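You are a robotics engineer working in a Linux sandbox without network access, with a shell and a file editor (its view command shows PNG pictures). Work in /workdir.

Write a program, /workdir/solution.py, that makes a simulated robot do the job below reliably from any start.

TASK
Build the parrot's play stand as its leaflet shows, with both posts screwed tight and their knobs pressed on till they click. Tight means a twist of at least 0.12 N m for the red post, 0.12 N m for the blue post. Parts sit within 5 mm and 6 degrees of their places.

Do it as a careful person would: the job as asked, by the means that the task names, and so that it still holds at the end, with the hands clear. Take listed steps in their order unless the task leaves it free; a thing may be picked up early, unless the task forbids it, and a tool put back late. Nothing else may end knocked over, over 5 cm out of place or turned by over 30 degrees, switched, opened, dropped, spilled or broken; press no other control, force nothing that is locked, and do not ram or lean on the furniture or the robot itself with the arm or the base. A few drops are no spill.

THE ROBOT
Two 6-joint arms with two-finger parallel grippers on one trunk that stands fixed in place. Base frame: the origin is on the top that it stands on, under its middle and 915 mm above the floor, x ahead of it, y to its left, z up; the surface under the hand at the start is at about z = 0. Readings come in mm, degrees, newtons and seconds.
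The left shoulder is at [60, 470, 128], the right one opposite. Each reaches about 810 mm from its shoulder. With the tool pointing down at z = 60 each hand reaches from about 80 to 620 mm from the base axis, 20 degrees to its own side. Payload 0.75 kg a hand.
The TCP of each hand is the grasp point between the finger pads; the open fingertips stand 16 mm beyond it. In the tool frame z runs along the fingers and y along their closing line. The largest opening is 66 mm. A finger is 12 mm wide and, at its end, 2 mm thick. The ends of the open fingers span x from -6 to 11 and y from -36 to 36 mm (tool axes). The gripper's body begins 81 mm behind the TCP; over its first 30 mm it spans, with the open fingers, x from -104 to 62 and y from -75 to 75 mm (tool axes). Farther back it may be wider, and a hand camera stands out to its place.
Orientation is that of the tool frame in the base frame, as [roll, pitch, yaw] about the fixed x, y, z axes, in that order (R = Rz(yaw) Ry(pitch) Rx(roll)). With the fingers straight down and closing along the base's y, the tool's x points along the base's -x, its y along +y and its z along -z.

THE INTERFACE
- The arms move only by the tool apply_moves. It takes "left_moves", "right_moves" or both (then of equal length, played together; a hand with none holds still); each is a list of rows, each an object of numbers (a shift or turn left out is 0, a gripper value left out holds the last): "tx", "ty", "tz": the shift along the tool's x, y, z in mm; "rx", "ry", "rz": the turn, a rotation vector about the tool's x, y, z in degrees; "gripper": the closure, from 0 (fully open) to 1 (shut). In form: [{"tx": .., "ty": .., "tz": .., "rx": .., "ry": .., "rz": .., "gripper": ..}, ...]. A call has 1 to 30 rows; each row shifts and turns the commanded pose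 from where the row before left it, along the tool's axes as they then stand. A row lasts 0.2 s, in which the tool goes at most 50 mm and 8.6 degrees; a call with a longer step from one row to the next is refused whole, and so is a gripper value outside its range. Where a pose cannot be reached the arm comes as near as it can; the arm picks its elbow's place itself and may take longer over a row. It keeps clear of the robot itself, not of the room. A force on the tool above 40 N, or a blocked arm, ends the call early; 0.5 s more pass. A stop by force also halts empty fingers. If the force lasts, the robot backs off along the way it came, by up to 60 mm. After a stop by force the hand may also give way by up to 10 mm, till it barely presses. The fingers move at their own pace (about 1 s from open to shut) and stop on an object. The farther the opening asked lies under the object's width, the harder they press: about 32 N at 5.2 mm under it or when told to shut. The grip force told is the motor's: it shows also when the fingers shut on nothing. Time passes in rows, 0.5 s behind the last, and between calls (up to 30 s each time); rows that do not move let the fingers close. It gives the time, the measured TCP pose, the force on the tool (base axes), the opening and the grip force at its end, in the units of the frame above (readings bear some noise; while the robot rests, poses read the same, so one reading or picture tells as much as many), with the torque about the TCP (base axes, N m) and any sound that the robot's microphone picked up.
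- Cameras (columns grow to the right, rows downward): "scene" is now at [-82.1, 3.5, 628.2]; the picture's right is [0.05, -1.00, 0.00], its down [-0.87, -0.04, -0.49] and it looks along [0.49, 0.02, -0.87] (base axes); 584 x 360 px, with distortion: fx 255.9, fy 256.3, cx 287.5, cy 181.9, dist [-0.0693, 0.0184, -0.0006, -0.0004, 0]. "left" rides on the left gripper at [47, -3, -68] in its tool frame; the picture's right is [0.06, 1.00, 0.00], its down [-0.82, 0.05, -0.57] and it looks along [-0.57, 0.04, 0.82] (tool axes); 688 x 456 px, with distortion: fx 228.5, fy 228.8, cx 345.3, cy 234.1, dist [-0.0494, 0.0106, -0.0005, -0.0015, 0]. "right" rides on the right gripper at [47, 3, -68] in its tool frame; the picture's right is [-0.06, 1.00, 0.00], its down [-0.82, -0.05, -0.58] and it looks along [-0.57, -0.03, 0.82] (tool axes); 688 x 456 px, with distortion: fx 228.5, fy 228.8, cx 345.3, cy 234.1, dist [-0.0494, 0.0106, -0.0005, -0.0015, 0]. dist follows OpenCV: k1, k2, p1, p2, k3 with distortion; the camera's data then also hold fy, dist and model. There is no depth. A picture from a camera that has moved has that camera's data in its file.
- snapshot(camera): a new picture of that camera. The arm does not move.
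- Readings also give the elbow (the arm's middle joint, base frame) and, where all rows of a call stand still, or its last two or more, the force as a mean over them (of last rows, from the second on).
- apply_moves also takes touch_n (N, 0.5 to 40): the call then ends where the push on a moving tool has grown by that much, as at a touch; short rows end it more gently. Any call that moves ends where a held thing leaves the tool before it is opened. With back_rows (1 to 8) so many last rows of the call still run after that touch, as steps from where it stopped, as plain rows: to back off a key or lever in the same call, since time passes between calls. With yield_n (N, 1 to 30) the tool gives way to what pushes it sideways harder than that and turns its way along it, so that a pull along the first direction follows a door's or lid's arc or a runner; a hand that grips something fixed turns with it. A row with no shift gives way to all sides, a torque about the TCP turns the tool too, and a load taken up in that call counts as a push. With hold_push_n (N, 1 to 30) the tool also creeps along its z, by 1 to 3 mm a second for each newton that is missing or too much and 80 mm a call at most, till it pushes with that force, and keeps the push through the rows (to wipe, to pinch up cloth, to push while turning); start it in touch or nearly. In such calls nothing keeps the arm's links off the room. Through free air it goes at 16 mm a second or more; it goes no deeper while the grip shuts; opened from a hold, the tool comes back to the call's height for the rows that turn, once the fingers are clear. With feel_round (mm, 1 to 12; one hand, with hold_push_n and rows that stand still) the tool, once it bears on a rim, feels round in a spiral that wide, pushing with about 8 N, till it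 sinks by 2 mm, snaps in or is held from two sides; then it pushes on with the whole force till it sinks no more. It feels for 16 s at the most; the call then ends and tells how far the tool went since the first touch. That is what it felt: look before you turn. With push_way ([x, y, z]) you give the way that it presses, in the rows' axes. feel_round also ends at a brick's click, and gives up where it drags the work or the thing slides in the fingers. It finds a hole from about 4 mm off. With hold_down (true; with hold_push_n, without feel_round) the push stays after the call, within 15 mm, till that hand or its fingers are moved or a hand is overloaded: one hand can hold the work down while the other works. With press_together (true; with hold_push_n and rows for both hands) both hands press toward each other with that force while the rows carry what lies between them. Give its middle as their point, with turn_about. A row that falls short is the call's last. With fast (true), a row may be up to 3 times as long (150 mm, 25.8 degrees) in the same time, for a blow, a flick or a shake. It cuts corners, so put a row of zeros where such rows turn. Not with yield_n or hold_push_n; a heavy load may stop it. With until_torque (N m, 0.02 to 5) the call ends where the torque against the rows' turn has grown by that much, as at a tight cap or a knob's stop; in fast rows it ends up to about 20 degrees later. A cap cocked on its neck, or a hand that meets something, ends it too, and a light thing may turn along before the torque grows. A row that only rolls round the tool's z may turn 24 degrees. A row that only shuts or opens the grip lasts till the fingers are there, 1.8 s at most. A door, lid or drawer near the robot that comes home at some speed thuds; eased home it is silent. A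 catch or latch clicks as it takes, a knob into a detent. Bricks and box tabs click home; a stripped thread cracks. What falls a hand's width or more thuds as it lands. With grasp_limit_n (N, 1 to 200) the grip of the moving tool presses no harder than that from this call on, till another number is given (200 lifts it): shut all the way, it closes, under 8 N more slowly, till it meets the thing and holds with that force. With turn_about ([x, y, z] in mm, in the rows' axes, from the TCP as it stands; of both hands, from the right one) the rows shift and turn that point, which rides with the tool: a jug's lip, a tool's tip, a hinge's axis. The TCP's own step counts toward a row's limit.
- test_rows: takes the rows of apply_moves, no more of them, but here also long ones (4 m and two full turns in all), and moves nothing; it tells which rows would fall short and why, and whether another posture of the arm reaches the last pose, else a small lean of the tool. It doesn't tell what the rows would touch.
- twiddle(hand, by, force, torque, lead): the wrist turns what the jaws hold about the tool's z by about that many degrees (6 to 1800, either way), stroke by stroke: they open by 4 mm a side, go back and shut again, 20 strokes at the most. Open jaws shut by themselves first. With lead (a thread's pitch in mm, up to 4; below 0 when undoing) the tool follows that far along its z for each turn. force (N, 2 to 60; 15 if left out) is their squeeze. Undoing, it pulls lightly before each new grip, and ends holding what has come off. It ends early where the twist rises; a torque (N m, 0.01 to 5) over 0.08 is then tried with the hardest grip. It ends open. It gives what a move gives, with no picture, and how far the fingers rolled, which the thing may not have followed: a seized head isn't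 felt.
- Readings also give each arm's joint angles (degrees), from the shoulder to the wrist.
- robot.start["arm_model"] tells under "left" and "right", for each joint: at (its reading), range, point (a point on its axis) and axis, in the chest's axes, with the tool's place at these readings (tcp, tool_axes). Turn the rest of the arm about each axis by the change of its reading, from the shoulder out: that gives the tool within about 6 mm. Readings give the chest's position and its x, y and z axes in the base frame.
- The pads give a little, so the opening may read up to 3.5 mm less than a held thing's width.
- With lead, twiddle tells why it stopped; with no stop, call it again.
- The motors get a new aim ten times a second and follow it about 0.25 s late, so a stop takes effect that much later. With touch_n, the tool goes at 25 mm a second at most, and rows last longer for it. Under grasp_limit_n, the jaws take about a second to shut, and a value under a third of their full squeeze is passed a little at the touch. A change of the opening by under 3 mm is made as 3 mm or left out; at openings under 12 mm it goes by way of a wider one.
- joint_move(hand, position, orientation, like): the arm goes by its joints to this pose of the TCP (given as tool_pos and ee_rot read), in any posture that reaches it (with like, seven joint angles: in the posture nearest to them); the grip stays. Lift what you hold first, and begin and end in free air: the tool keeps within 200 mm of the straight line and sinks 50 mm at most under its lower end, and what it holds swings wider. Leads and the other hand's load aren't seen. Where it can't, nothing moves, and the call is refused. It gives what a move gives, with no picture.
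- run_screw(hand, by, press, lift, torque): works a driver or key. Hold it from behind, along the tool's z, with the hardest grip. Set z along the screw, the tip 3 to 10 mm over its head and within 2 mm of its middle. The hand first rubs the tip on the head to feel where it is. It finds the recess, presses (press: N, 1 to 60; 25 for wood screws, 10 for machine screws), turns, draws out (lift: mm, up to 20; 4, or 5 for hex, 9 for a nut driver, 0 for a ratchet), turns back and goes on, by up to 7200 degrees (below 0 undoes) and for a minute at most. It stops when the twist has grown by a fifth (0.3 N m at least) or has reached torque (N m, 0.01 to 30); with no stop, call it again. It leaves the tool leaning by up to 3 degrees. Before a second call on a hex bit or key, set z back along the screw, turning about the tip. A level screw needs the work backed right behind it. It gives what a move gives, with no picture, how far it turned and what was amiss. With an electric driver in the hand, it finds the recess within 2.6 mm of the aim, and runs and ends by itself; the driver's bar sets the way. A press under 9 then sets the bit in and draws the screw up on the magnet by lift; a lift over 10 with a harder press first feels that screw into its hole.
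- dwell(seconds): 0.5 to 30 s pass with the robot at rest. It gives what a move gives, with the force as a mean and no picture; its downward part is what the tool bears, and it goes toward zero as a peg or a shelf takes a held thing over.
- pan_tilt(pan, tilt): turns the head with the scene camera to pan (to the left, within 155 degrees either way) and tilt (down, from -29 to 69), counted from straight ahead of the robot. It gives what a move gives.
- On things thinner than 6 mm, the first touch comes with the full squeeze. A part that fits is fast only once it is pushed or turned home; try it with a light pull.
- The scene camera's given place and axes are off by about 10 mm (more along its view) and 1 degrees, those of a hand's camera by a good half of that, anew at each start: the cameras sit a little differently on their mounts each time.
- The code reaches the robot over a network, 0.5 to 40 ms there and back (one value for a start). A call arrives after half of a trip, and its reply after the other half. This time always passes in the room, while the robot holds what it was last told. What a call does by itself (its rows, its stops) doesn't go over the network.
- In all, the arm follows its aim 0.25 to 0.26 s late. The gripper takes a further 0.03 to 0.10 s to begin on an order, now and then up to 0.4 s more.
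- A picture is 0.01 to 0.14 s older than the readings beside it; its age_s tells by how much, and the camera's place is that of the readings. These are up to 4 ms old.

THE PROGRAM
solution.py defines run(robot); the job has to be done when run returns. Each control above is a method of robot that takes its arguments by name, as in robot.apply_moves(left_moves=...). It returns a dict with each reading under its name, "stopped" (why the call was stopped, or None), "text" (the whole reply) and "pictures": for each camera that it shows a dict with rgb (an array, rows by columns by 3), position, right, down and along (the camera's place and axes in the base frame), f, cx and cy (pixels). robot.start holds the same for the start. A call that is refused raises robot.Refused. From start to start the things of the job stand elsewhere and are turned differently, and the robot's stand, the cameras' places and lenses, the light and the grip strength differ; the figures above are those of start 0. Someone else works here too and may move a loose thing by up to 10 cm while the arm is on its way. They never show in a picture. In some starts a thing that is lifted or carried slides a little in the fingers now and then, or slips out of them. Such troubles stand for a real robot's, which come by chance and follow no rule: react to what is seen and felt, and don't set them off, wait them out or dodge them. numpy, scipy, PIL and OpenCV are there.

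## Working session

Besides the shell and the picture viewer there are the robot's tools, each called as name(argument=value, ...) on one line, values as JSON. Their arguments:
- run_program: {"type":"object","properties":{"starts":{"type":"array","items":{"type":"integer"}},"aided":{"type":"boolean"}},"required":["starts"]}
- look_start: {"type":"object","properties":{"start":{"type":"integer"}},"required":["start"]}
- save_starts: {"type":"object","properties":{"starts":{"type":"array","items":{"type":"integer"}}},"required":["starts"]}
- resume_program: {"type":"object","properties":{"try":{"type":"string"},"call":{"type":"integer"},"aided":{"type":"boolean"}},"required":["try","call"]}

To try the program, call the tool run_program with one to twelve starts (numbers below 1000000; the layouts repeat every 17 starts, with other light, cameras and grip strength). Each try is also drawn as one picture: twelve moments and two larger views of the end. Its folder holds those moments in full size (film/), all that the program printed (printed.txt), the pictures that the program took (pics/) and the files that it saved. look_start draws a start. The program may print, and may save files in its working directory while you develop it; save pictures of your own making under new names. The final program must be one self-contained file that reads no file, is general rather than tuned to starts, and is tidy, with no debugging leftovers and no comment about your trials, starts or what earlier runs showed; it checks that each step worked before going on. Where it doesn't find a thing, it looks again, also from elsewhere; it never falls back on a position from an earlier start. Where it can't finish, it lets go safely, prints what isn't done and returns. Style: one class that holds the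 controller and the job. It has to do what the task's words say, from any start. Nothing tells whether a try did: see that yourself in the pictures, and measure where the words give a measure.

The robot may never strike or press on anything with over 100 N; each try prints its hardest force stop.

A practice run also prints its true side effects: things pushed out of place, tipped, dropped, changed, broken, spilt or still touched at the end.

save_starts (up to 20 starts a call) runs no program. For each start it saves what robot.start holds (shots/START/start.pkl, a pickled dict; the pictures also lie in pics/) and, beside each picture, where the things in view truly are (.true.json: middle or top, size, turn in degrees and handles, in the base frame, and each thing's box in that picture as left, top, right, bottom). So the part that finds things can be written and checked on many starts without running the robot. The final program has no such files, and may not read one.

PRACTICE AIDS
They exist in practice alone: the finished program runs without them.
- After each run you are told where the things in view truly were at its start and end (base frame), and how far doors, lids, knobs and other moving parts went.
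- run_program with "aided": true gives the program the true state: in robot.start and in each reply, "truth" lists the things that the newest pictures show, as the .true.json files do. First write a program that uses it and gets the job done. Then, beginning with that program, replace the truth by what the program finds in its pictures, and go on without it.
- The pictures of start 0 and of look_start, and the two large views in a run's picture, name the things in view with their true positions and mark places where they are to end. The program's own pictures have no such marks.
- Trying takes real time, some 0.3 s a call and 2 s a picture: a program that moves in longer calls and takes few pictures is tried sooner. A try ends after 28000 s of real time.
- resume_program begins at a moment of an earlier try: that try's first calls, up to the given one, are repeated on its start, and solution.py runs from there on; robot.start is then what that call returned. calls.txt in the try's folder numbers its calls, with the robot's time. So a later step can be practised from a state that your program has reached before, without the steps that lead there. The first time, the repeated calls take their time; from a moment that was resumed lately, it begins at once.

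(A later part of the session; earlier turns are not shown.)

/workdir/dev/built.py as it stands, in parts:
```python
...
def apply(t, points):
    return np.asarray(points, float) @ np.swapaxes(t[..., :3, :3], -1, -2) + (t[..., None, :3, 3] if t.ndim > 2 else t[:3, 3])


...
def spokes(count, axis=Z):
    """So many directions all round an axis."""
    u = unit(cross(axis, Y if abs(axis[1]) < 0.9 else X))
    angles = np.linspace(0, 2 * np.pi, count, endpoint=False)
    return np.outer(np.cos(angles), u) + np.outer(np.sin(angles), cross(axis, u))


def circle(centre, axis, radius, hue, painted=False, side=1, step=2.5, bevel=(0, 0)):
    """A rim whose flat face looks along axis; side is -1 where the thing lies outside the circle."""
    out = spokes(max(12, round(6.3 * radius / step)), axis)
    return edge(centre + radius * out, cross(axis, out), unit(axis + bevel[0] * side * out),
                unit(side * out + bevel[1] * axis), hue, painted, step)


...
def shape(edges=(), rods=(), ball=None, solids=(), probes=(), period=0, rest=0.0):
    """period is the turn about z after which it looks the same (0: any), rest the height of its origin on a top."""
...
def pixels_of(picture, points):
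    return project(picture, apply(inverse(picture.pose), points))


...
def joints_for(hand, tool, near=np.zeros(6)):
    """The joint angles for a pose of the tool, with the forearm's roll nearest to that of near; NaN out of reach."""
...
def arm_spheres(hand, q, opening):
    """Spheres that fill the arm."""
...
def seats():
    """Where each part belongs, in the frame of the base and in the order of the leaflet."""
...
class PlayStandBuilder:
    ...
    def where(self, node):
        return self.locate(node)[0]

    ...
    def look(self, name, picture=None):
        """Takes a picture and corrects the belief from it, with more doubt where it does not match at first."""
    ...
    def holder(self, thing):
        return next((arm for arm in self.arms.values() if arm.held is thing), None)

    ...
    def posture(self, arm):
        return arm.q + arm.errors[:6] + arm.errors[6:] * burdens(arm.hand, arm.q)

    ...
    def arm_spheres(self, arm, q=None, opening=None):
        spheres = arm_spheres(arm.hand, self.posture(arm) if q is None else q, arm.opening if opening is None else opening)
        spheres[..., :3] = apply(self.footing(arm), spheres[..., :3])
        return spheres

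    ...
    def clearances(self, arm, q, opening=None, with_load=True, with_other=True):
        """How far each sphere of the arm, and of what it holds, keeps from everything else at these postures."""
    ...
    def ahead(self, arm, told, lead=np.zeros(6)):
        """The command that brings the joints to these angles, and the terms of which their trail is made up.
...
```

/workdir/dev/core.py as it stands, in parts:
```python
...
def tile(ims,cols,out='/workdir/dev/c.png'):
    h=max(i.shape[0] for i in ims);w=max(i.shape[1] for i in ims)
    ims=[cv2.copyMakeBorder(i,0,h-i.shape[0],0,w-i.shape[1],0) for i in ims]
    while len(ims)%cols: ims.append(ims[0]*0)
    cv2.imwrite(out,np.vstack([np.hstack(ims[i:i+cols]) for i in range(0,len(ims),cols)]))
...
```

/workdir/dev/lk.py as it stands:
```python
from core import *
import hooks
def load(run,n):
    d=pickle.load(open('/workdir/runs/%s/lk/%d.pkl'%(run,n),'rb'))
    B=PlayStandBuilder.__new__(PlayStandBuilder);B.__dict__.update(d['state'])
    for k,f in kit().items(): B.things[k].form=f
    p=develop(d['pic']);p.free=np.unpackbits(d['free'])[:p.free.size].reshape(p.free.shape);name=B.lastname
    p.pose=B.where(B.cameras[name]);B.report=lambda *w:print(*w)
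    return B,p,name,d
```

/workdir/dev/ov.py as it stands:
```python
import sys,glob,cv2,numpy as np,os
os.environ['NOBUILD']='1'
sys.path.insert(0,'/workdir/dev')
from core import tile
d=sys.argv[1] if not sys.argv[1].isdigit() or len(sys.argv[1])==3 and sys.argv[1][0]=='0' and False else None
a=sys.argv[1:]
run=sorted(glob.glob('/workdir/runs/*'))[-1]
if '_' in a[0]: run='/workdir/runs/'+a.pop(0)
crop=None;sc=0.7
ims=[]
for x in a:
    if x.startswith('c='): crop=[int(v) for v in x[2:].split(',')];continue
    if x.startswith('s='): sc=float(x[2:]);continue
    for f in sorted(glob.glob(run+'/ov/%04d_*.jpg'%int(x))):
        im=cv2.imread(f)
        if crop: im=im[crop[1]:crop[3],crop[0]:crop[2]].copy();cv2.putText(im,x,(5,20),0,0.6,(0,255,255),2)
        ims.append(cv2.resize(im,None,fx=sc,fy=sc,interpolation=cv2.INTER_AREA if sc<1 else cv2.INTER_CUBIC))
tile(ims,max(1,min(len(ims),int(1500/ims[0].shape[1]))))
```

```bash
cd /workdir; cat src/a_geometry.py | head -120; sed -n '1,174p' src/b_shapes.py | grep -n "^def \|^[A-Z_]* =" ; cat dev/core.py; ls runs | tail -8
```

```text
"""Builds the parrot's play stand with two arms, steered by the hand cameras.

Lengths are in mm and angles in degrees.  A pose is a 4 x 4 matrix, in the robot's base frame unless said otherwise.
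"""
from types import SimpleNamespace as Record

import cv2
import numpy as np
from scipy.linalg import block_diag
from scipy.spatial.transform import Rotation

X, Y, Z = np.eye(3)


# ---------------------------------------------------------------- poses (most of these also take stacks of them)

def length(v):
    return np.linalg.norm(v, axis=-1)


def unit(v):
    v = np.asarray(v, float)
    return v / np.maximum(length(v), 1e-9)[..., None]


def cross(a, b):
    return a[..., [1, 2, 0]] * b[..., [2, 0, 1]] - a[..., [2, 0, 1]] * b[..., [1, 2, 0]]


def turn(vector):
    """The rotation matrix of a rotation vector."""
    return cv2.Rodrigues(np.radians(np.asarray(vector, float)))[0]


def turn_of(matrix):
    """The rotation vector of a rotation matrix."""
    return Rotation.from_matrix(matrix[..., :3, :3]).as_rotvec(degrees=True)


def about(axis, angle):
    """The pose that turns about axis 0, 1 or 2."""
    angle = np.radians(angle)
    i, j = (axis + 1) % 3, (axis + 2) % 3
    t = np.zeros(np.shape(angle) + (4, 4))
    t[..., axis, axis] = t[..., 3, 3] = 1
    t[..., i, i] = t[..., j, j] = np.cos(angle)
    t[..., j, i], t[..., i, j] = np.sin(angle), -np.sin(angle)
    return t


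def pose(place=(0, 0, 0), axes=None):
    t = np.tile(np.eye(4), np.shape(place)[:-1] + (1, 1))
    t[..., :3, 3] = place
    if axes is not None:
        t[..., :3, :3] = axes
    return t


def flat(x, y, z, yaw=0.0):
    return pose((x, y, z)) @ about(2, yaw)


def inverse(t):
    back = np.swapaxes(t[..., :3, :3], -1, -2)
    return pose(-(back @ t[..., :3, 3:])[..., 0], back)


def apply(t, points):
    return np.asarray(points, float) @ np.swapaxes(t[..., :3, :3], -1, -2) + (t[..., None, :3, 3] if t.ndim > 2 else t[:3, 3])


def shifted(t, shift):
    return pose(shift) @ t


def nudged(t, step):
    """The pose shifted by step[:3] and turned about its own origin by step[3:], in the outer axes."""
    return pose(t[:3, 3] + step[:3], turn(step[3:6]) @ t[:3, :3])


def gap(a, b):
    """The step with which nudged() takes pose a to pose b."""
    return np.r_[b[:3, 3] - a[:3, 3], turn_of(b[:3, :3] @ a[:3, :3].T)]


def between(a, b, count):
    """So many evenly spaced poses after a, up to b."""
    step = gap(a, b)
    return np.array([nudged(a, step * (i + 1) / count) for i in range(count)])


def yaw_of(t):
    return np.degrees(np.arctan2(t[1, 0], t[0, 0]))


def wrap(angle, period=360.0):
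    return (angle + period / 2) % period - period / 2


def angle_between(a, b):
    return np.degrees(np.arccos(np.clip((unit(a) * unit(b)).sum(-1), -1, 1)))


def align(a, b):
    """The smallest rotation that takes direction a to direction b."""
    return turn(unit(np.cross(a, b)) * angle_between(a, b))


def twists(points, axes):
    """How turns of one degree about these axes shift and turn whatever lies at the origin: a column for each."""
    axes = np.radians(axes)
    return np.vstack([cross(np.broadcast_to(points, axes.shape), axes).T, axes.T])
8:HUES = ('wood', 'red', 'blue', 'green', 'yellow', 'orange', 'dark', 'steel', 'finger')
9:STEP = 3.0
12:def edge(points, tangents, first, second, hue, painted=False, step=STEP):
19:def spread(a, b, step=STEP):
25:def line(a, b, first, second, hue, painted=False, step=STEP):
29:def spokes(count, axis=Z):
36:def circle(centre, axis, radius, hue, painted=False, side=1, step=2.5, bevel=(0, 0)):
43:def outline(corners, normal, hue, painted=False, step=STEP):
50:def prism(corners, rise, hue, step=STEP):
60:def rectangle(x0, x1, y0, y1, z):
64:def rod(a, b, radius, hue):
71:def box(x0, x1, y0, y1, z0, z1, round_about=None):
77:def drum(radius, z0, z1, x=0.0, y=0.0):
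81:def lattice(xs, ys, zs):
85:def beads(solid, most=8.0):
96:def moved_spheres(t, spheres):
101:def sphere_gaps(spheres, others):
107:def shape(edges=(), rods=(), ball=None, solids=(), probes=(), period=0, rest=0.0):
116:def contour(form, eye):
141:def hides(solid, eye, points, margins):
158:def behind_spheres(spheres, eye, points):
166:def distance_to(solid, points):
import sys,os,pickle,json,time
sys.path.insert(0,'/workdir/dev')
if not os.environ.get('NOBUILD'):
    from build import build; build()
from built import *
np.set_printoptions(precision=2,suppress=True,linewidth=170)
def overlay(B,pic,name,scale=1.5,crop=None,label=None):
    im=cv2.resize(np.clip(pic.rgb,0,255).astype(np.uint8)[:,:,::-1],None,fx=scale,fy=scale,interpolation=cv2.INTER_CUBIC)
    sp=np.vstack([B.arm_spheres(a) for h,a in B.arms.items() if h!=name])
    if B.known():
        m=visible_marks(pic,[(t.form,B.where(t)) for t in B.known()],sp)
        if len(m.points):
            g=np.maximum(0.4*length(m.slopes),1);off,f=find_edges(pic,m,2*g)
            for p,ok in zip(m.pixels,f&(np.abs(off)<1.1*g)):
                cv2.circle(im,tuple(np.rint(((p+.5)*scale-.5)*16).astype(int)),15,(0,255,0) if ok else (255,0,255),-1,cv2.LINE_AA,4)
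    if crop: im=im[int(crop[1]*scale):int(crop[3]*scale),int(crop[0]*scale):int(crop[2]*scale)].copy()
    if label: cv2.putText(im,label,(5,20),0,0.6,(0,255,255),2)
    return im
def tile(ims,cols,out='/workdir/dev/c.png'):
    h=max(i.shape[0] for i in ims);w=max(i.shape[1] for i in ims)
    ims=[cv2.copyMakeBorder(i,0,h-i.shape[0],0,w-i.shape[1],0) for i in ims]
    while len(ims)%cols: ims.append(ims[0]*0)
    cv2.imwrite(out,np.vstack([np.hstack(ims[i:i+cols]) for i in range(0,len(ims),cols)]))
def truth_poses(truth):
    out={};n={}
    for t in truth:
        k=t['name'].replace('play stand ','').replace(' chew','').replace('ladder ','').replace('treat ','');x,y,z=t['centre']
        if k in('side','rung','cup'): n[k]=n.get(k,0)+1;k+=' %d'%n[k]
        out[k]=flat(x,y,12.3 if 'rung' in k else t['foot_top_z'][0],t['yaw']+(90 if 'rung' in k else 0))
    return out
032_start1
033_start1
034_start1
035_start1
036_start0
036_start12
036_start2
036_start4
```

```bash
cd /workdir; awk '$1>=100 && $1<=215' runs/036_start4/out.txt | grep -v "want\|stops so far" | cut -c1-170 | head -70
```

```text
 101   118   look left [ 0.04 -0.47  0.23  0.01 -0.08  0.17] bb:78/323 rp:80/125 pp:0/24
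 101   118   miss [-1.19  0.17  0.5  -0.09  0.02  0.  ] 1.2
 103   119   look left [-0.14  0.    0.03  0.06 -0.    0.04] bb:77/325 rp:79/125 pp:0/22
 103   119   miss [-1.   -0.63  0.47 -0.34 -0.01  0.  ] 1.19
 105   120    TRUTH play stand base [ 235. -106.   18.] -4.0 0
 105   120    TRUTH red post [133. -27. 116.] 73.0 0
 105   126 twist 0.1 299.1 0.11 False
 106   127 height [ 0.04  0.29  2.54 -0.32  0.02  0.  ]
 108   130   look left [-0.04 -3.04  0.97  0.08  0.03  0.22] bb:80/326 rp:81/123 pp:0/22
 108   130   miss [ 1.45  2.14 -4.26  0.46  0.08  0.  ] 2.58
 110   131   look left [-0.48 -0.42 -0.38  0.09  0.04  0.08] bb:78/324 rp:84/125 pp:0/20
 110   131   miss [ 0.4   0.19 -1.3  -0.11 -0.03 -0.  ] 0.44
 112   132    TRUTH red post [136. -20. 115.] -97.0 0
 112   132    TEXT apply_moves stopped in row 11 (left hand): the torque grew by the amount asked; the commanded pose is now the measured one
 112   136 twist 0.1 194.4 -0.26 True
 115   138   look left [ 3.42 -2.16  0.33 -0.02  0.16  0.53] bb:92/327 rp:64/124
 115   138   miss [-1.22  0.55 -0.42 -0.16 -0.59  0.  ] 1.34
 117   139   look left [ 0.11  0.18 -0.23  0.14  0.12  0.08] bb:83/324 rp:63/124
 117   139   miss [-0.28 -0.23  1.29 -0.36 -0.21  0.  ] 0.37
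 119   140    TEXT apply_moves stopped in row 8 (left hand): the torque grew by the amount asked; the commanded pose is now the measured one
 119   145 twist 0.17 27.1 0.07 True
 121   146   look left [ 0.85 -0.1   0.36  0.08 -0.04 -0.03] bb:95/309 rp:74/125 r2:13/56
 121   146 height [-0.03  0.18 -1.19 -0.   -0.16 -0.  ]
 123   150 CHECKPOINT DONE red post real 214
 123   150 way blue post 1.3 left [-0.92  0.   55.07]
 127   160   look left [ 3.63  4.38 -5.1  -0.4  -0.4  -0.23] bb:50/58 rp:94/35
 127   160   miss [-0.24 -4.56  1.74  0.51  0.14  0.37] 4.69
 129   162   look left [-0.69  0.14 -0.17 -0.05  0.01 -0.1 ] bb:56/59 rp:100/33
 129   162   miss [ 0.39  0.32 -1.98  0.03  0.09  0.21] 0.53
 131   164   look left [ 0.3  -0.16 -0.69 -0.06  0.   -0.04] bb:50/50
 131   164   miss [-1.62 -0.29  1.03 -0.09 -0.09  0.1 ] 1.66
 133   165   look left [ 0.19  0.06 -0.04 -0.06  0.    0.03] bb:55/51
 133   165   miss [-0.29  0.21 -0.44 -0.04  0.06  0.24] 0.41
 134   167 gripped blue post 17.4 30.7
 136   168   look left [-0.36  0.57 -0.55 -0.06  0.06 -0.07] bb:69/111 bp:71/78 r1:23/24 r2:22/21
 136   168 in hand [ 0.56 -1.48 -0.12 -0.32  0.12  0.57]
 138   172   look left [-0.82  2.81 -3.75 -0.07  0.14 -0.15] bb:83/159 bp:87/78 r4:33/37
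 138   172 CHECKPOINT hover real 242
 140   176   look left [-0.29 -0.2  -0.03 -0.11 -0.03 -0.01] bb:86/158 bp:89/78
 141   176   look right [ 0.89 -0.7  -0.86  0.19  0.22  0.12] bb:90/297 rp:70/35 bp:86/104
 141   176   aim [-3.29  3.38 -3.29  3.38  0.08 -0.06] 9.42 4.71
 146   179   look left [-0.38 -0.1  -0.19 -0.07  0.05 -0.02] bb:81/161 bp:89/78
 147   179   look right [-0.05 -0.02 -0.21  0.05 -0.01  0.03] bb:90/296 rp:72/31 bp:74/118
 147   179   aim [-0.57  0.04 -0.57  0.04  0.51  0.05] 4.57 0.57
 150   181   look left [ 0.39  0.44 -0.6   0.02  0.01  0.1 ] bb:84/160 bp:89/78
 151   181   look right [-0.3  -0.31  0.15  0.01  0.03  0.03] bb:90/296 rp:75/35 bp:77/118
 151   181   aim [-0.44 -0.61 -0.44 -0.61  0.31  0.27] 4.76 0.75
 153   182   look left [-0.13  0.35 -0.29  0.07  0.03 -0.02] bb:83/159 bp:89/78
 154   182   look right [-0.06 -0.09 -0.09 -0.01  0.01  0.01] bb:90/297 rp:72/34 bp:78/112
 154   182   aim [-0.33 -0.78 -0.33 -0.78  0.32  0.19] 5.0 0.85
 157   184   look left [-0.32 -0.4   0.45 -0.09  0.01 -0.04] bb:80/163 bp:87/78
 158   184   look right [ 0.1   0.13  0.15  0.05 -0.02 -0.  ] bb:88/301 rp:100/22 bp:80/117
 158   184   aim [ 0.46 -0.42  0.46 -0.42  0.62  0.04] 3.78 0.62
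 160   185   look left [-0.   -0.28  0.2  -0.06 -0.02  0.04] bb:78/166 bp:88/78 r2:36/47
 161   185   look right [-0.07 -0.07 -0.07  0.01 -0.01  0.  ] bb:89/299 rp:100/22 bp:81/118
 161   185   aim [-0.01 -0.25 -0.01 -0.25  0.9   0.09] 2.84 0.25
 167   188   look left [ 0.37  0.15 -0.47  0.03 -0.03  0.04] bb:82/160 bp:85/77 r2:19/41
 168   188   look right [ 0.32  0.03 -0.02  0.01 -0.03 -0.  ] bb:89/298 rp:100/23 bp:82/120
 168   188 rim 14.0 [-0.2  -0.28 -1.7   1.24  0.19  0.66]
 171   191   look left [-0.73  0.36 -0.05 -0.02  0.02 -0.08] bb:83/161 bp:88/77 r2:28/41
 172   191   look right [-0.08 -0.04 -0.19 -0.01  0.01  0.02] bb:89/298 rp:100/23 bp:79/118
 172   191   aim [-1.47  0.93 -1.47  0.93  0.48  0.04] 1.1 1.74
 177   195   look left [ 0.18  0.09 -0.35  0.01 -0.06 -0.01] bb:82/162 bp:86/76 r2:32/41
 178   195   look right [ 0.05 -0.14  0.15 -0.02 -0.04  0.07] bb:90/301 rp:100/23 bp:78/117
 178   195   aim [ 0.45  1.51  0.45  1.51  0.33 -0.8 ] 1.11 1.58
 182   197   look left [ 0.17  0.05  0.06 -0.   -0.03  0.04] bb:82/165 bp:88/76 r2:29/42
 183   197   look right [-0.1   0.11 -0.09 -0.03  0.03 -0.04] bb:89/303 rp:100/23 bp:80/117
 183   197   aim [-0.34  0.04 -0.34  0.04 -0.45 -0.65] 2.93 0.34
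 189   201   look left [-0.25  0.12 -0.76  0.02  0.02 -0.12] bb:86/160 bp:84/77 r1:38/45 r2:25/40
 190   201   look right [ 0.23  0.26  0.26  0.04 -0.03  0.03] bb:89/303 rp:100/23 bp:79/120
```

```bash
cd /workdir; python3 dev/ov.py 036_start4 s=0.7 184 185 187 188; ls runs/036_start4/ov | sed -n '60,80p'; grep -n "rim 14" runs/036_start4/out.txt | cut -c1-120
```

```text
0158_right.jpg
0160_left.jpg
0161_right.jpg
0167_left.jpg
0168_right.jpg
0171_left.jpg
0172_right.jpg
0177_left.jpg
0178_right.jpg
0182_left.jpg
0183_right.jpg
0189_left.jpg
0190_right.jpg
0193_left.jpg
0194_right.jpg
0198_left.jpg
0199_right.jpg
0204_left.jpg
0205_right.jpg
0215_left.jpg
0216_right.jpg
74:  68    75 rim 14.0 [ 0.34  0.21 -4.44  1.22 -0.34  0.4 ]
166: 168   188 rim 14.0 [-0.2  -0.28 -1.7   1.24  0.19  0.66]
180: 190   201 rim 14.0 [-0.44  0.22 -0.07 -0.56 -0.61 -0.59]
198: 232   226 rim 14.0 [-0.54 -1.3   0.01 -0.17  1.27  0.92]
220: 260   241 rim 14.0 [-0.41  0.05 -0.21 -0.63 -0.12 -0.09]
258: 318   273 rim 14.0 [-1.01 -1.51  0.38  1.1  -0.13 -0.66]
288: 355   292 rim 14.0 [ 0.8   0.22 -0.29 -0.92 -0.24 -0.06]
302: 390   314 rim 14.0 [ 0.68 -0.51 -1.7   0.67 -0.42  0.24]
328: 426   333 rim 14.0 [ 0.43 -0.43 -0.56 -1.52  0.38  0.48]
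350: 473   361 rim 14.0 [-0.35 -1.52 -0.44  0.51 -0.81 -0.29]
368: 500   376 rim 14.0 [ 0.73  0.2  -0.4  -1.19 -0.14  0.18]
997:1338  1101 rim 14.0 [ 1.43 -1.87 -6.74  0.76 13.18  4.72]
1050:1375  1136 rim 14.0 [-0.52 -2.23 -4.43 -1.16  1.14 -1.44]
1186:1475  1226 rim 14.0 [-1.74  1.13 -5.12 -1.41  1.99  0.21]Traceback (most recent call last):
  File "/workdir/dev/ov.py", line 18, in <module>
    tile(ims,max(1,min(len(ims),int(1500/ims[0].shape[1]))))
                                         ~~~^^^
IndexError: list index out of range
```

```bash
cd /workdir; python3 dev/ov.py 036_start4 s=0.72 160 161 167 168
```

```text
(no output)
```

View /workdir/dev/c.png

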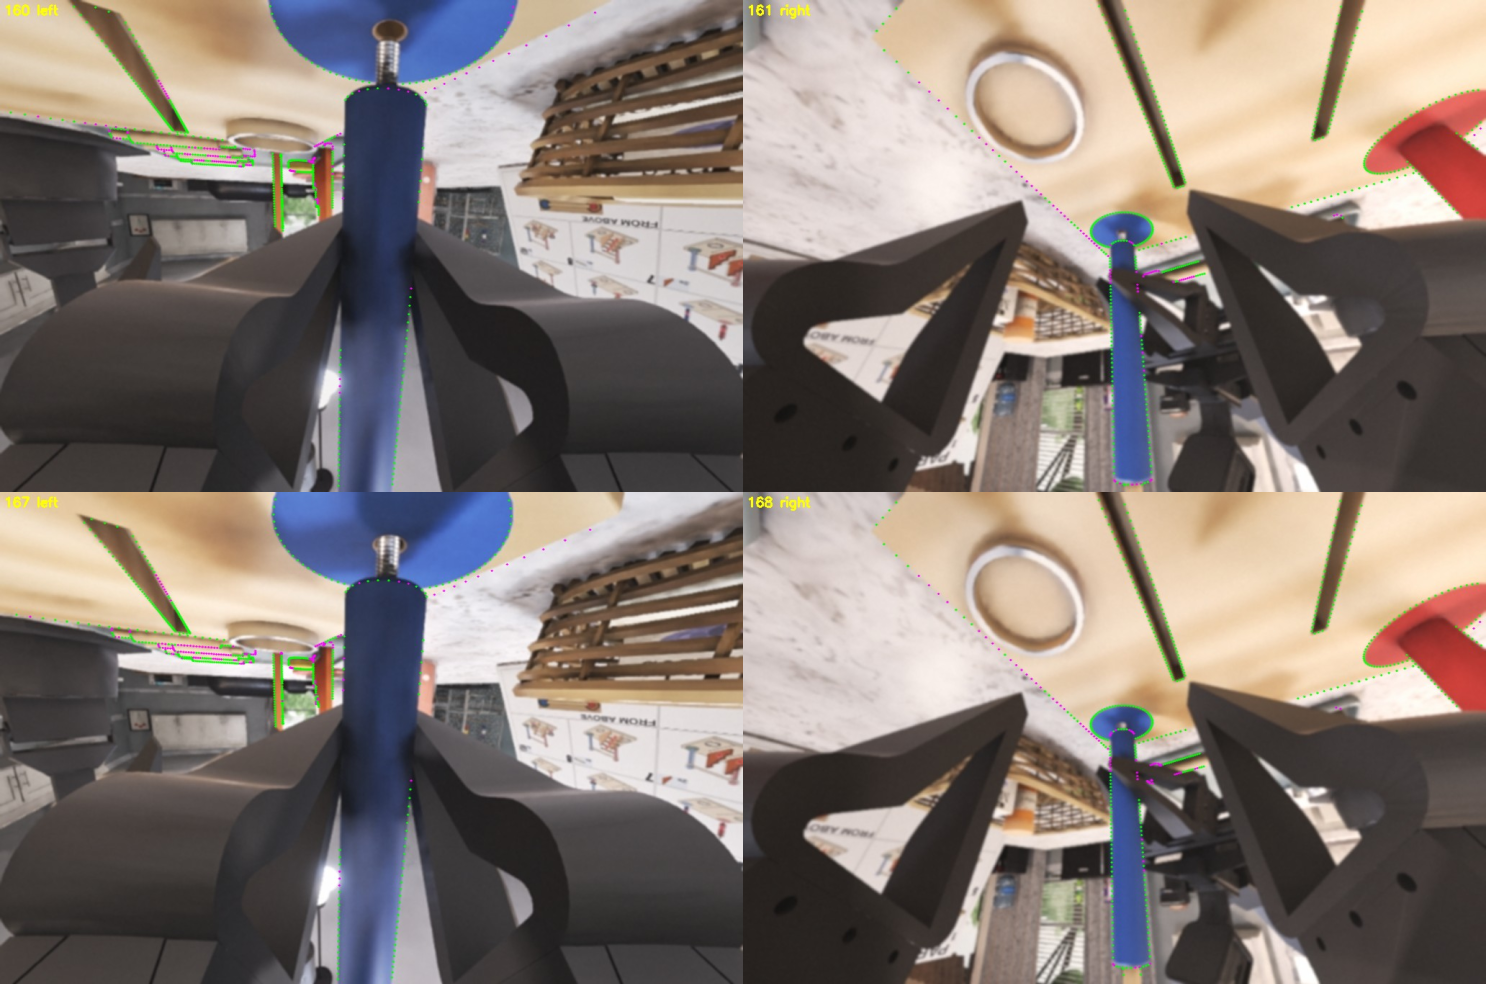

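```bash
cd /workdir; cat > dev/z.py <<'E'
import sys
from lk import *
run=sys.argv[1];ims=[]
for n in sys.argv[2:]:
    B,p,name,d=load(run,int(n));B.look(name,p)
    th=[a.held for a in B.arms.values() if a.held][0]
    c=pixels_of(p,B.where(th)[:3,3]);r=45 if B.holder(th).hand==name else 22
    rgb=np.asarray(d['pic']['rgb'],np.uint8)[:,:,::-1]
    x0,y0=int(c[0]-r),max(int(c[1]-r),0);s=300/(2*r)
    im=cv2.resize(rgb[y0:y0+2*r,x0:x0+2*r],None,fx=s,fy=s,interpolation=cv2.INTER_CUBIC)
    def dr(P,col):
        for q in pixels_of(p,P): cv2.circle(im,tuple(np.rint(((q-[x0,y0]+.5)*s-.5)*16).astype(int)),16,col,-1,cv2.LINE_AA,4)
    seat=B.where(B.base)@seats()[th.name]
    dr(apply(B.where(th),2.7*spokes(16)),(0,255,0));dr(apply(seat,4.3*spokes(24)+14*Z),(255,0,255))
    cv2.putText(im,n,(5,20),0,0.6,(0,255,255),2);ims.append(im)
tile(ims,5)
E
cd dev; python3 z.py 036_start4 160 167 189 231 259 317 354 389 425 472 161 168 190 232 260
```

```text
(no output)
```

View /workdir/dev/c.png

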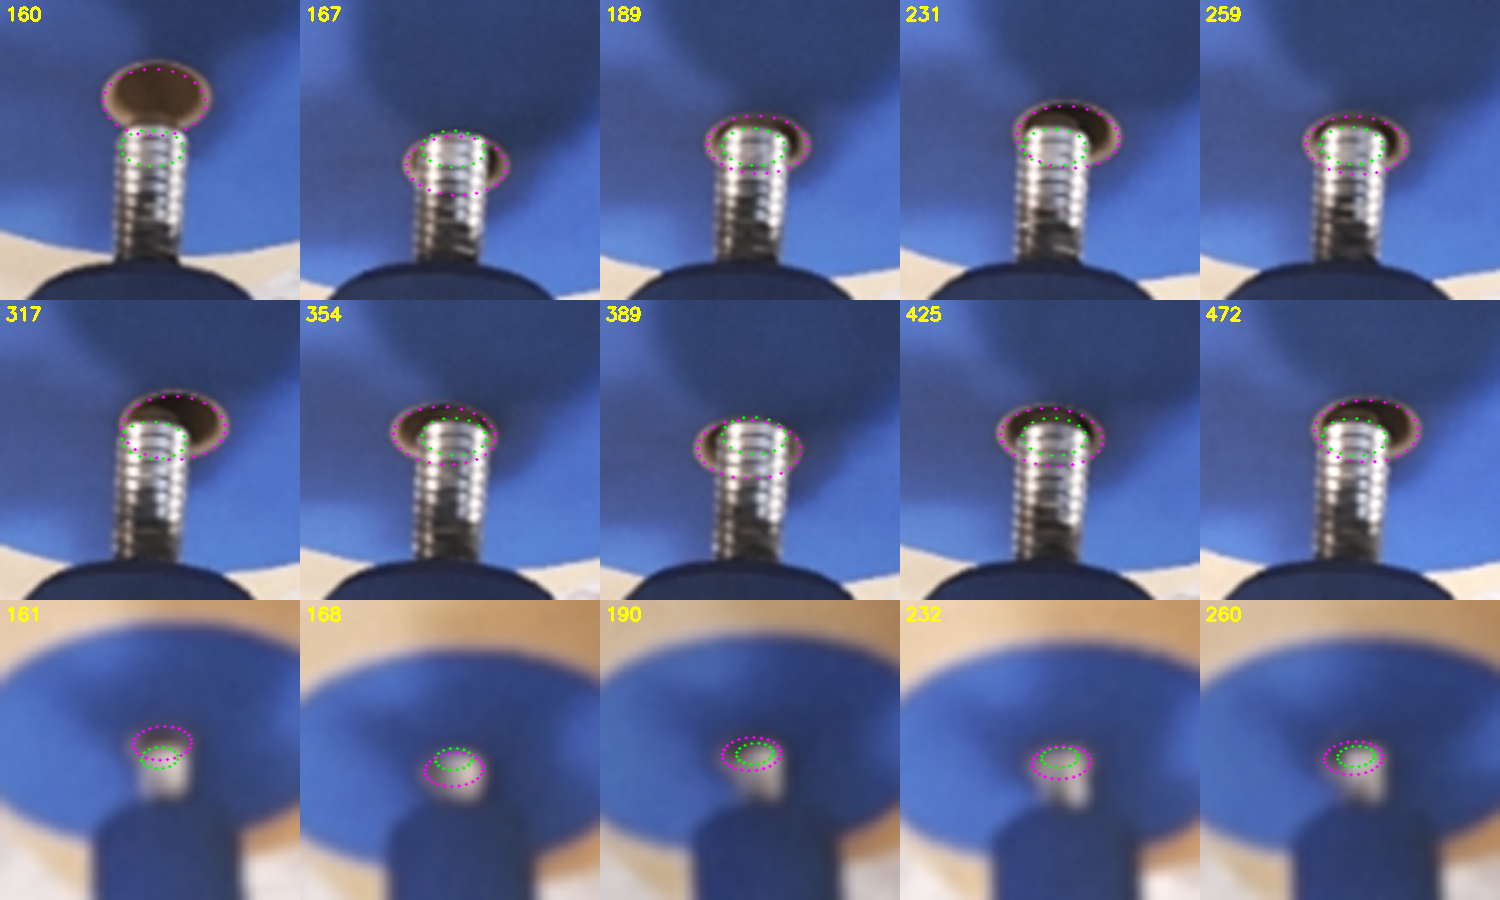

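```bash
cd /workdir; for r in 029_start1 036_start0 036_start2 036_start12; do echo $r; grep "rim 14\|gripped.*post\|twist\|TRUTH" runs/$r/out.txt | cut -c1-110 | head -16; done; grep -n "TROUBLE\|way \|DONE" runs/036_start4/out.txt | cut -c1-110
```

```text
029_start1
  20    39 gripped red post 19.4 28.8
  51    67 rim 14.0 [-0.34  0.26 -3.26  1.09 -0.36 -0.57]
  69    88 gripped blue post 20.3 29.0
 131   136 rim 14.0 [ 0.5   0.35 -6.77 -0.1   0.18 -0.49]
036_start0
  20    38 gripped red post 20.3 32.7
  99   100 rim 14.0 [ 0.46 -0.56 -7.76 -0.1   0.45 -1.35]
 118   122    TRUTH red post [ 378. -135.  119.] 52.0 0
 118   126 twist 0.1 299.4 0.1 False
 125   138 twist 0.1 299.1 0.1 False
 132   148 twist 0.1 299.4 0.1 False
    if self.twist(arm, post, 300, 23 if gap(seat, post.place)[2] > 2.3 else 8, 0.1):
  File "/workdir/dev/built.py", line 1509, in twist
036_start2
  22    35 gripped red post 20.4 33.2
  55    68 rim 14.0 [-0.41  0.48 -2.07  1.08  0.04 -0.15]
  71    88    TRUTH red post [338.  18. 121.] 63.0 0
  72    94 twist 0.1 299.5 0.12 False
  83   107 twist 0.1 299.6 0.13 False
  90   117 twist 0.1 299.6 0.11 False
  91   117    TRUTH red post [335.  18. 117.] -119.0 0
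  97   128 twist 0.1 299.4 0.1 False
    if self.twist(arm, post, 300, 23 if gap(seat, post.place)[2] > 2.3 else 8, 0.1):
  File "/workdir/dev/built.py", line 1509, in twist
036_start12
  20    39 gripped red post 19.5 30.9
  88    93 rim 14.0 [-0.2  -1.64 -7.18 -0.28 -0.09 -0.4 ]
 105   115    TRUTH red post [109. -19. 119.] -12.0 0
 105   118 twist 0.1 299.7 0.1 False
 112   129 twist 0.1 299.3 0.08 False
 117   139 twist 0.1 298.7 0.09 False
    if self.twist(arm, post, 300, 23 if gap(seat, post.place)[2] > 2.3 else 8, 0.1):
  File "/workdir/dev/built.py", line 1509, in twist
34:  15    25 way red post 1.37 left [-0.92  0.   55.07]
126: 123   150 CHECKPOINT DONE red post real 214
127: 123   150 way blue post 1.3 left [-0.92  0.   55.07]
371: 504   379 TROUBLE the blue post does not go in
375: 509   392 TROUBLE the blue post is lost
377: 509   392 way yellow ring 4.16 right [-6.34  0.   17.63]
430: 598   472 CHECKPOINT DONE yellow ring real 696
431: 598   472 way green ring 2.05 left [-6.34  0.   17.63]
484: 669   538 CHECKPOINT DONE green ring real 786
485: 669   538 way perch 1.28 left [ 5.43  0.   16.6 ]
497: 681   555 TROUBLE the left arm cannot reach
502: 684   561 way perch 1.55 left [ 5.43  0.   16.6 ]
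515: 695   571 TROUBLE the left arm cannot reach
517: 696   573 way red knob 0.03 left [-0.73  0.   21.81]
642: 889   706 CHECKPOINT DONE red knob real 1007
643: 889   706 way blue knob 0.9 left [-3.11  0.   21.31]
648: 895   718 TROUBLE the blue knob is not where it was
652: 897   723 way blue knob 0.9 left [-3.11  0.   21.31]
732:1020   827 CHECKPOINT DONE blue knob real 1160
733:1020   827 way side 1 0.55 right [ 0.   2.5 72. ]
789:1087   877 CHECKPOINT DONE side 1 real 1243
790:1087   877 way side 2 0.75 right [ 0.   2.5 72. ]
925:1291  1040 TROUBLE the right arm cannot reach
928:1295  1052 TROUBLE the side 2 is lost
930:1295  1052 way rung 1 0.21 right [ 2.5  0.  10. ]
958:1314  1077 TROUBLE stopped in row 6 (right hand): the force on the tool passed its limit at 42 N (the read
967:1318  1083 TROUBLE the rung 1 is lost
969:1318  1083 way rung 2 0.19 right [ 2.5  0.  10. ]
1006:1343  1107 CHECKPOINT DONE rung 2 real 1663
1007:1343  1107 way rung 3 4.49 right [ 2.5  0.  10. ]
1059:1380  1140 CHECKPOINT DONE rung 3 real 1716
1096:1405  1172 way rung 4 5.81 right [-2.83  0.    9.91]
1195:1480  1231 CHECKPOINT DONE rung 4 real 1857
1196:1480  1231 way cup 1 2.09 left [ 1.17  0.   35.98]
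1339:1590  1328 TROUBLE the left arm cannot reach
1346:1595  1340 TROUBLE the cup 1 is lost
1378:1616  1369 way cup 2 0.27 right [ 2.5  0.  35. ]
1427:1653  1413 CHECKPOINT DONE cup 2 real 2117
```

```bash
cd /workdir; awk '$1>=24 && $1<=100' runs/036_start0/out.txt | grep "aim\|want" | cut -c1-150 | head -30; echo; awk '$1>=669 && $1<=696' runs/036_start4/out.txt | grep -v "stops so" | cut -c1-150 | head -30
```

```text
  28    55   aim [-3.    3.25 -3.    3.25  0.1  -0.24] 8.17 4.43
  32    58      want [-0.    1.1  -1.03  0.88 -0.   -0.  ] got [ 0.   1.1 -0.6  1.   0.  -0.1]
  34    58   aim [ 0.29  0.81  0.29  0.81  0.44 -1.03] 0.38 0.86
  37    60   aim [ 0.3   1.51  0.3   1.51  0.37 -0.18] 3.02 1.54
  40    62      want [-0.   -0.   -0.    0.2  -0.45 -0.  ] got [ 0.2 -0.1 -0.3 -0.1 -0.6  0.4]
  42    62   aim [ 1.34 -0.13  1.34 -0.13 -0.1  -0.41] 6.74 1.34
  58    75      want [-0.    0.13 -0.   -0.85 -0.    0.71] got [ 0.   0.4 -0.2 -1.1  0.   1.2]
  60    75   aim [ 0.89 -0.62  0.89 -0.62  0.36  0.01] 2.3 1.09
  72    84      want [-0.   -0.24 -0.   -0.8  -0.    1.46] got [ 0.1 -0.1 -0.4 -1.7  0.2  1.7]
  74    84   aim [-0.47 -0.37 -0.47 -0.37  0.64  0.55] 2.91 0.6
  76    86      want [-0.   -0.   -0.    0.12 -0.    0.45] got [0.  0.  0.  0.1 0.  0. ]
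  78    86   aim [-0.13 -0.44 -0.13 -0.44  0.61  0.44] 3.46 0.46

 669   538   look right [ 0.09 -0.27 -0.27 -0.09  0.02  0.01] bb:68/50 gr:85/61
 669   538 left at [-0.3   1.88  0.5   2.57  0.36  0.38]
 669   538 CHECKPOINT DONE green ring real 786
 669   538 way perch 1.28 left [ 5.43  0.   16.6 ]
 672   548   look left [-1.41 -0.5   2.88  0.38  0.19  0.1 ] bb:100/22
 672   548   miss [ 0.03  1.39 -0.69 -0.18 -0.19  0.47] 1.46
 674   550   look left [-0.17 -0.14  0.42  0.01  0.08 -0.02] 
 674   550   miss [ -3.97   0.15 -12.     1.06  -0.15   0.11] 4.0
 676   551   look left [-0.03 -0.22  0.45 -0.02  0.02 -0.05] 
 676   551   miss [ -3.67  -0.16 -12.04   1.27   0.2   -0.32] 3.74
 678   553   look left [ 0.08  0.61 -0.23  0.04  0.07  0.02] 
 678   553   miss [ -3.35  -0.05 -12.45   1.39   0.26  -0.27] 3.41
 679   554 gripped perch 16.2 30.9
 681   555   look left [ 0.11  0.25  0.83  0.04  0.08 -0.03] bb:88/25 pp:97/143
 681   555 in hand [-1.39 -1.61  5.04 -1.61 -0.39  0.83]
 681   555 TROUBLE the left arm cannot reach
 681   555 CHECKPOINT trouble real 805
 684   561   look left [ 0.76  1.5   2.31  0.06 -0.18  0.07] bb:74/238 rp:91/41 yr:90/43 gr:59/39
 684   561   cand perch left 0.9 [278.56 103.17] 0.75 175
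 684   561   cand perch left 0.89 [256.56 105.17] 0.59 182
 684   561 way perch 1.55 left [ 5.43  0.   16.6 ]
 686   564   look left [-1.17 -0.16  2.88  0.15  0.19  0.21] bb:95/23
 686   564   miss [ 0.79 -0.42 -0.09 -0.03 -0.65 -0.22] 0.98
 688   566   look left [-0.41  0.21 -0.46  0.1   0.08  0.03] bb:100/21
 688   566   miss [ -4.27  -0.53 -12.54   1.03  -0.17   0.12] 4.35
 690   567   look left [ 0.02 -0.52  0.4  -0.01  0.04 -0.01] 
 690   567   miss [ -4.16  -0.66 -12.64   0.77  -0.32  -0.31] 4.28
 692   569   look left [-0.13 -0.15 -0.26  0.02  0.02 -0.04] 
 692   569   miss [ -3.97  -0.69 -13.1    0.89  -0.27  -0.34] 4.1
 693   569    TRUTH perch [275.  93.  14.] 1.0 0
```

```bash
cd /workdir; awk '$1>=1087 && $1<=1295' runs/036_start4/out.txt | grep  "rim\|in hand\|grip\|TRU\|TEXT\|TROU" | grep -v "stops so" | cut -c1-150 | head -24; awk '$1>=1480 && $1<=1595' runs/036_start4/out.txt | grep  "rim\|in hand\|grip\|TRU\|TEXT\|TROU" | grep -v "stops so" | cut -c1-150 | head -20; ls runs/036_start4/film | head -20
```

```text
1095   891 gripped side 2 7.2 31.0
1097   893 in hand [-1.03 -0.65  0.35  0.51  0.6   0.53]
1100   896    TRUTH blue knob [ 274. -171.   40.] -140.0 93
1112   917    TRUTH blue knob [ 274. -176.   40.] -142.0 92
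1122   923    TRUTH blue knob [ 273. -181.   40.] -142.0 92
1142   938    TRUTH blue knob [ 273. -186.   40.] -138.0 97
1150   942 rim 16.0 [-0.68  0.14  1.68  1.74  1.07 -0.08]
1214   986 rim 16.0 [-0.05  2.15  2.06  1.59  0.82 -0.23]
1276  1029    TRUTH blue knob [ 273. -191.   40.] -138.0 91
1281  1032 rim 16.0 [ 0.73  3.46  4.35  2.81  0.44 -0.12]
1291  1040 TROUBLE the right arm cannot reach
1295  1052 TROUBLE the side 2 is lost
1491  1249 gripped cup 1 51.0 30.8
1493  1250 in hand [-0.46 -1.87 -1.9  -0.03 -0.03 -0.25]
1524  1281 rim 8.5 [ 0.13 -3.28  6.7  -0.67 -2.01  0.04]
1545  1296 rim 8.5 [-0.07  0.89  0.89  0.09  0.39 -0.02]
1553  1301 rim 8.5 [-0.63  1.25  0.43 -1.06 -2.03 -0.2 ]
1563  1308    TRUTH ladder rung [238. -67. 116.] -98.0 96
1572  1315 rim 8.5 [ 6.8  -2.72  6.49 -2.63 -3.95  0.31]
1590  1328 TROUBLE the left arm cannot reach
1595  1340 TROUBLE the cup 1 is lost
00_0s.png
01_48s.png
02_94s.png
03_167s.png
04_256s.png
05_388s.png
06_567s.png
07_698s.png
08_861s.png
09_1124s.png
10_1336s.png
11_1417s.png
```

```bash
cd /workdir; python3 dev/ov.py 036_start4 s=0.45 672 676 684; python3 - <<'E'
import cv2,numpy as np
a=cv2.imread('/workdir/dev/c.png');b=cv2.imread('/workdir/runs/036_start4/film/06_567s.png');print(a.shape,b.shape)
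b=cv2.resize(b,None,fx=a.shape[1]/b.shape[1]*0.7,fy=a.shape[1]/b.shape[1]*0.7);b=cv2.copyMakeBorder(b,0,0,0,a.shape[1]-b.shape[1],0)
cv2.imwrite('/workdir/dev/c.png',np.vstack([a,b]))
E
cd dev; python3 - <<'E'
from lk import *
B,p,name,d=load('036_start4',676);arm=B.arms['left'];print(arm.q, B.way.hold)
c=B.clearances(arm,B.posture(arm));k=np.argsort(c)[:6];print(k,c[k],B.arm_spheres(arm)[k])
for t in d['truth']: print(t['name'],t['centre'],t['tilt'])
E
```

```text
(308, 1392, 3) (400, 640, 3)
[-49.2  30.   88.  -18.9  75.6 -44.3] [[-0.94  0.   -0.34  5.43]
 [ 0.    1.    0.    0.  ]
 [ 0.34  0.   -0.94 16.6 ]
 [ 0.    0.    0.    1.  ]]
[0 1 2 3 4 5] [10.29 10.51 10.78 11.08 12.14 12.33] [[288.14 125.73  15.51   1.7 ]
 [288.9   83.81  16.67   1.7 ]
 [279.78 125.66  18.48   1.7 ]
 [280.53  83.74  19.64   1.7 ]
 [291.18 127.86  21.04   3.  ]
 [292.01  82.09  22.31   3.  ]]
play stand base [236.0, -103.0, 18.0] 0
ladder side [349.0, -360.0, 72.0] 0
ladder side [408.0, -354.0, 72.0] 0
ladder rung [244.0, -316.0, 12.0] 90
ladder rung [250.0, -375.0, 12.0] 90
ladder rung [256.0, -435.0, 12.0] 90
ladder rung [261.0, -495.0, 12.0] 90
treat cup [183.0, 290.0, 22.0] 0
treat cup [185.0, 200.0, 22.0] 0
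yellow chew ring [135.0, -21.0, 34.0] 0
green chew ring [350.0, -40.0, 34.0] 0
perch [275.0, 105.0, 14.0] 0
red post [135.0, -20.0, 115.0] 0
red knob [268.0, 302.0, 18.0] 0
blue post [468.0, -96.0, 11.0] 90
blue knob [269.0, 240.0, 18.0] 0
```

View /workdir/dev/c.png

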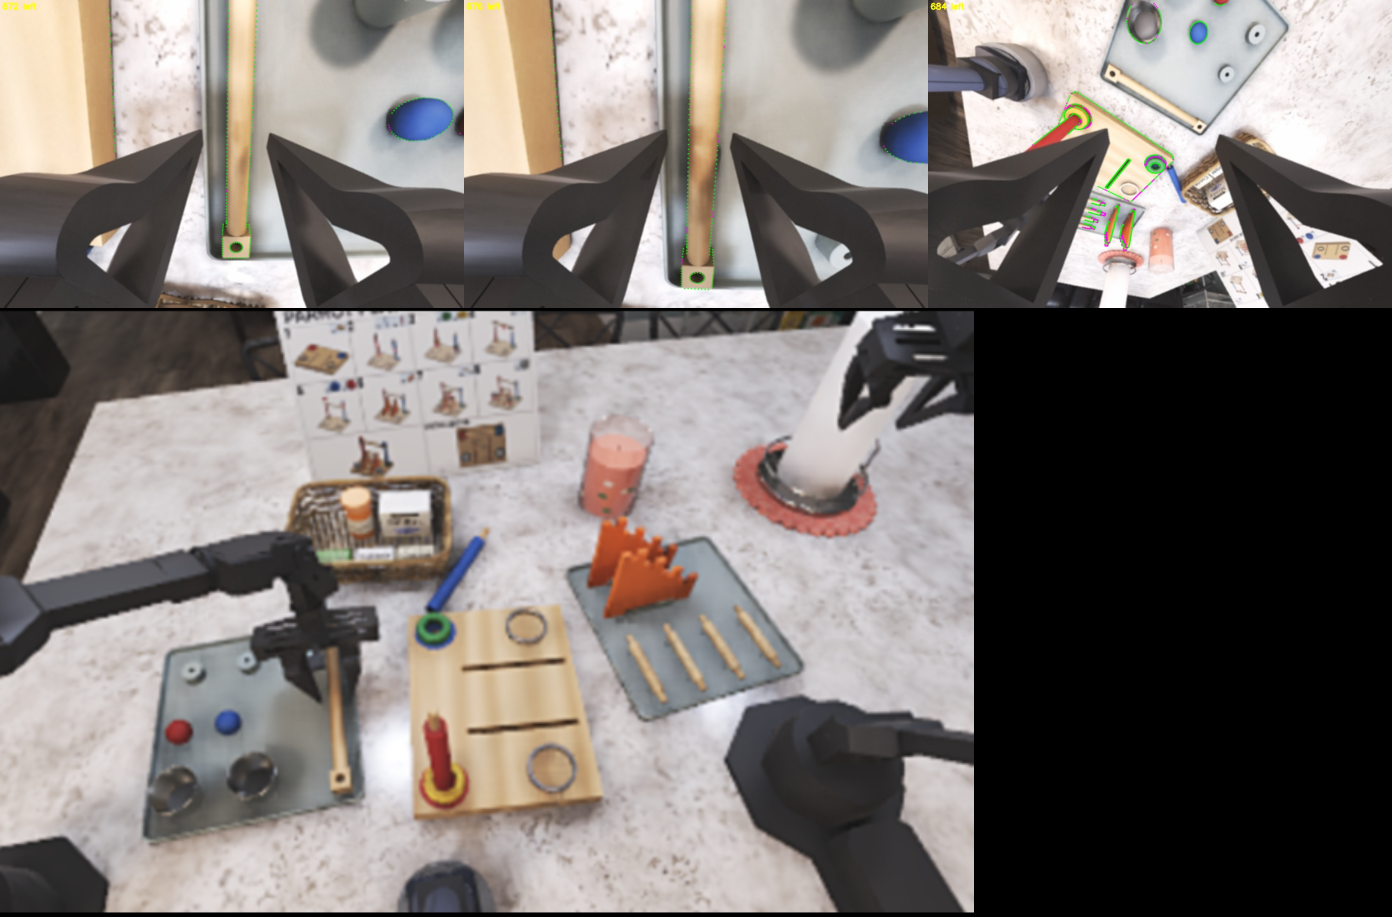

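```bash
cd /workdir; ls runs/036_start0/pics | head -5; ls runs/036_start0/pics | wc -l; sed -n '38,48p' runs/036_start0/calls.txt | cut -c1-200; cd dev; python3 - <<'E'
from lk import *
import glob
for n in (28,34,37,42,60,74,78):
    B,p,name,d=load('036_start0',n);arm=[a for a in B.arms.values() if a.held][0]
    aim=joints_for(arm.hand,arm.aim,arm.q)
    print(n,arm.hand,arm.q,'aim-q',aim-arm.q,'lead',arm.lead,'ahead',B.ahead(arm,arm.q,arm.lead)[0]-arm.q,arm.aim_known)
print(arm.trail.T)
E
```

```text
000_left.json
000_left.png
000_right.json
000_right.png
000_scene.json
84
38 61.1 s apply_moves
39 61.8 s apply_moves
40 62.5 s apply_moves
41 62.5 s snapshot
42 62.7 s snapshot
43 63.6 s apply_moves
44 64.3 s apply_moves
45 65.0 s apply_moves
46 65.8 s apply_moves
47 66.5 s apply_moves
48 67.2 s apply_moves
28 left [-70.2  43.4  66.3  55.8  30.1 -71.1] aim-q [-0.19 -0.54 -0.84  0.15 -0.04  0.2 ] lead [-1.  1.  1.  1.  1. -1.] ahead [-0.32 -0.43 -0.36  0.23  0.06 -0.17] True
34 left [-70.2  44.5  65.7  56.8  30.1 -71.2] aim-q [-0.19 -0.54 -1.49  0.03 -0.04  0.3 ] lead [-1.  1. -1.  1.  1. -1.] ahead [-0.32 -0.43 -1.06  0.23  0.07 -0.17] True
37 left [-70.   44.4  65.   54.6  30.7 -69.6] aim-q [ 0.33 -2.45 -1.1  -0.43 -0.22  0.44] lead [ 1. -1. -1. -1.  1.  1.] ahead [ 0.32 -2.31 -1.07 -0.01  0.04  0.19] True
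42 left [-69.8  44.3  64.7  54.5  30.1 -69.2] aim-q [ 0.13 -2.35 -0.8   0.53 -0.1   0.04] lead [ 1. -1. -1.  1. -1.  1.] ahead [ 0.32 -2.31 -1.07  0.23 -0.25  0.19] True
60 left [-69.8  44.7  64.5  53.4  30.1 -68. ] aim-q [ 0.13 -0.73 -0.6   0.24 -0.1  -0.45] lead [ 1.  1. -1. -1. -1.  1.] ahead [ 0.32 -0.46 -1.07 -0.01 -0.26  0.19] True
74 left [-69.7  44.6  64.1  51.7  30.3 -66.3] aim-q [ 0.03 -2.45 -0.2   1.14 -0.3  -0.69] lead [ 1. -1. -1. -1. -1.  1.] ahead [ 0.32 -2.32 -1.07 -0.01 -0.27  0.19] True
78 left [-69.7  44.6  64.1  51.8  30.3 -66.3] aim-q [ 0.03 -2.45 -0.2   0.25 -0.3  -0.23] lead [ 1. -1. -1.  1. -1.  1.] ahead [ 0.32 -2.32 -1.07  0.22 -0.27  0.19] True
[[ 0.   -0.15 -0.17 -0.36 -0.45  0.  ]
 [ 0.32  0.24  0.24  0.12  0.14  0.19]
 [ 0.    0.07  0.03  0.    0.    0.  ]]
```

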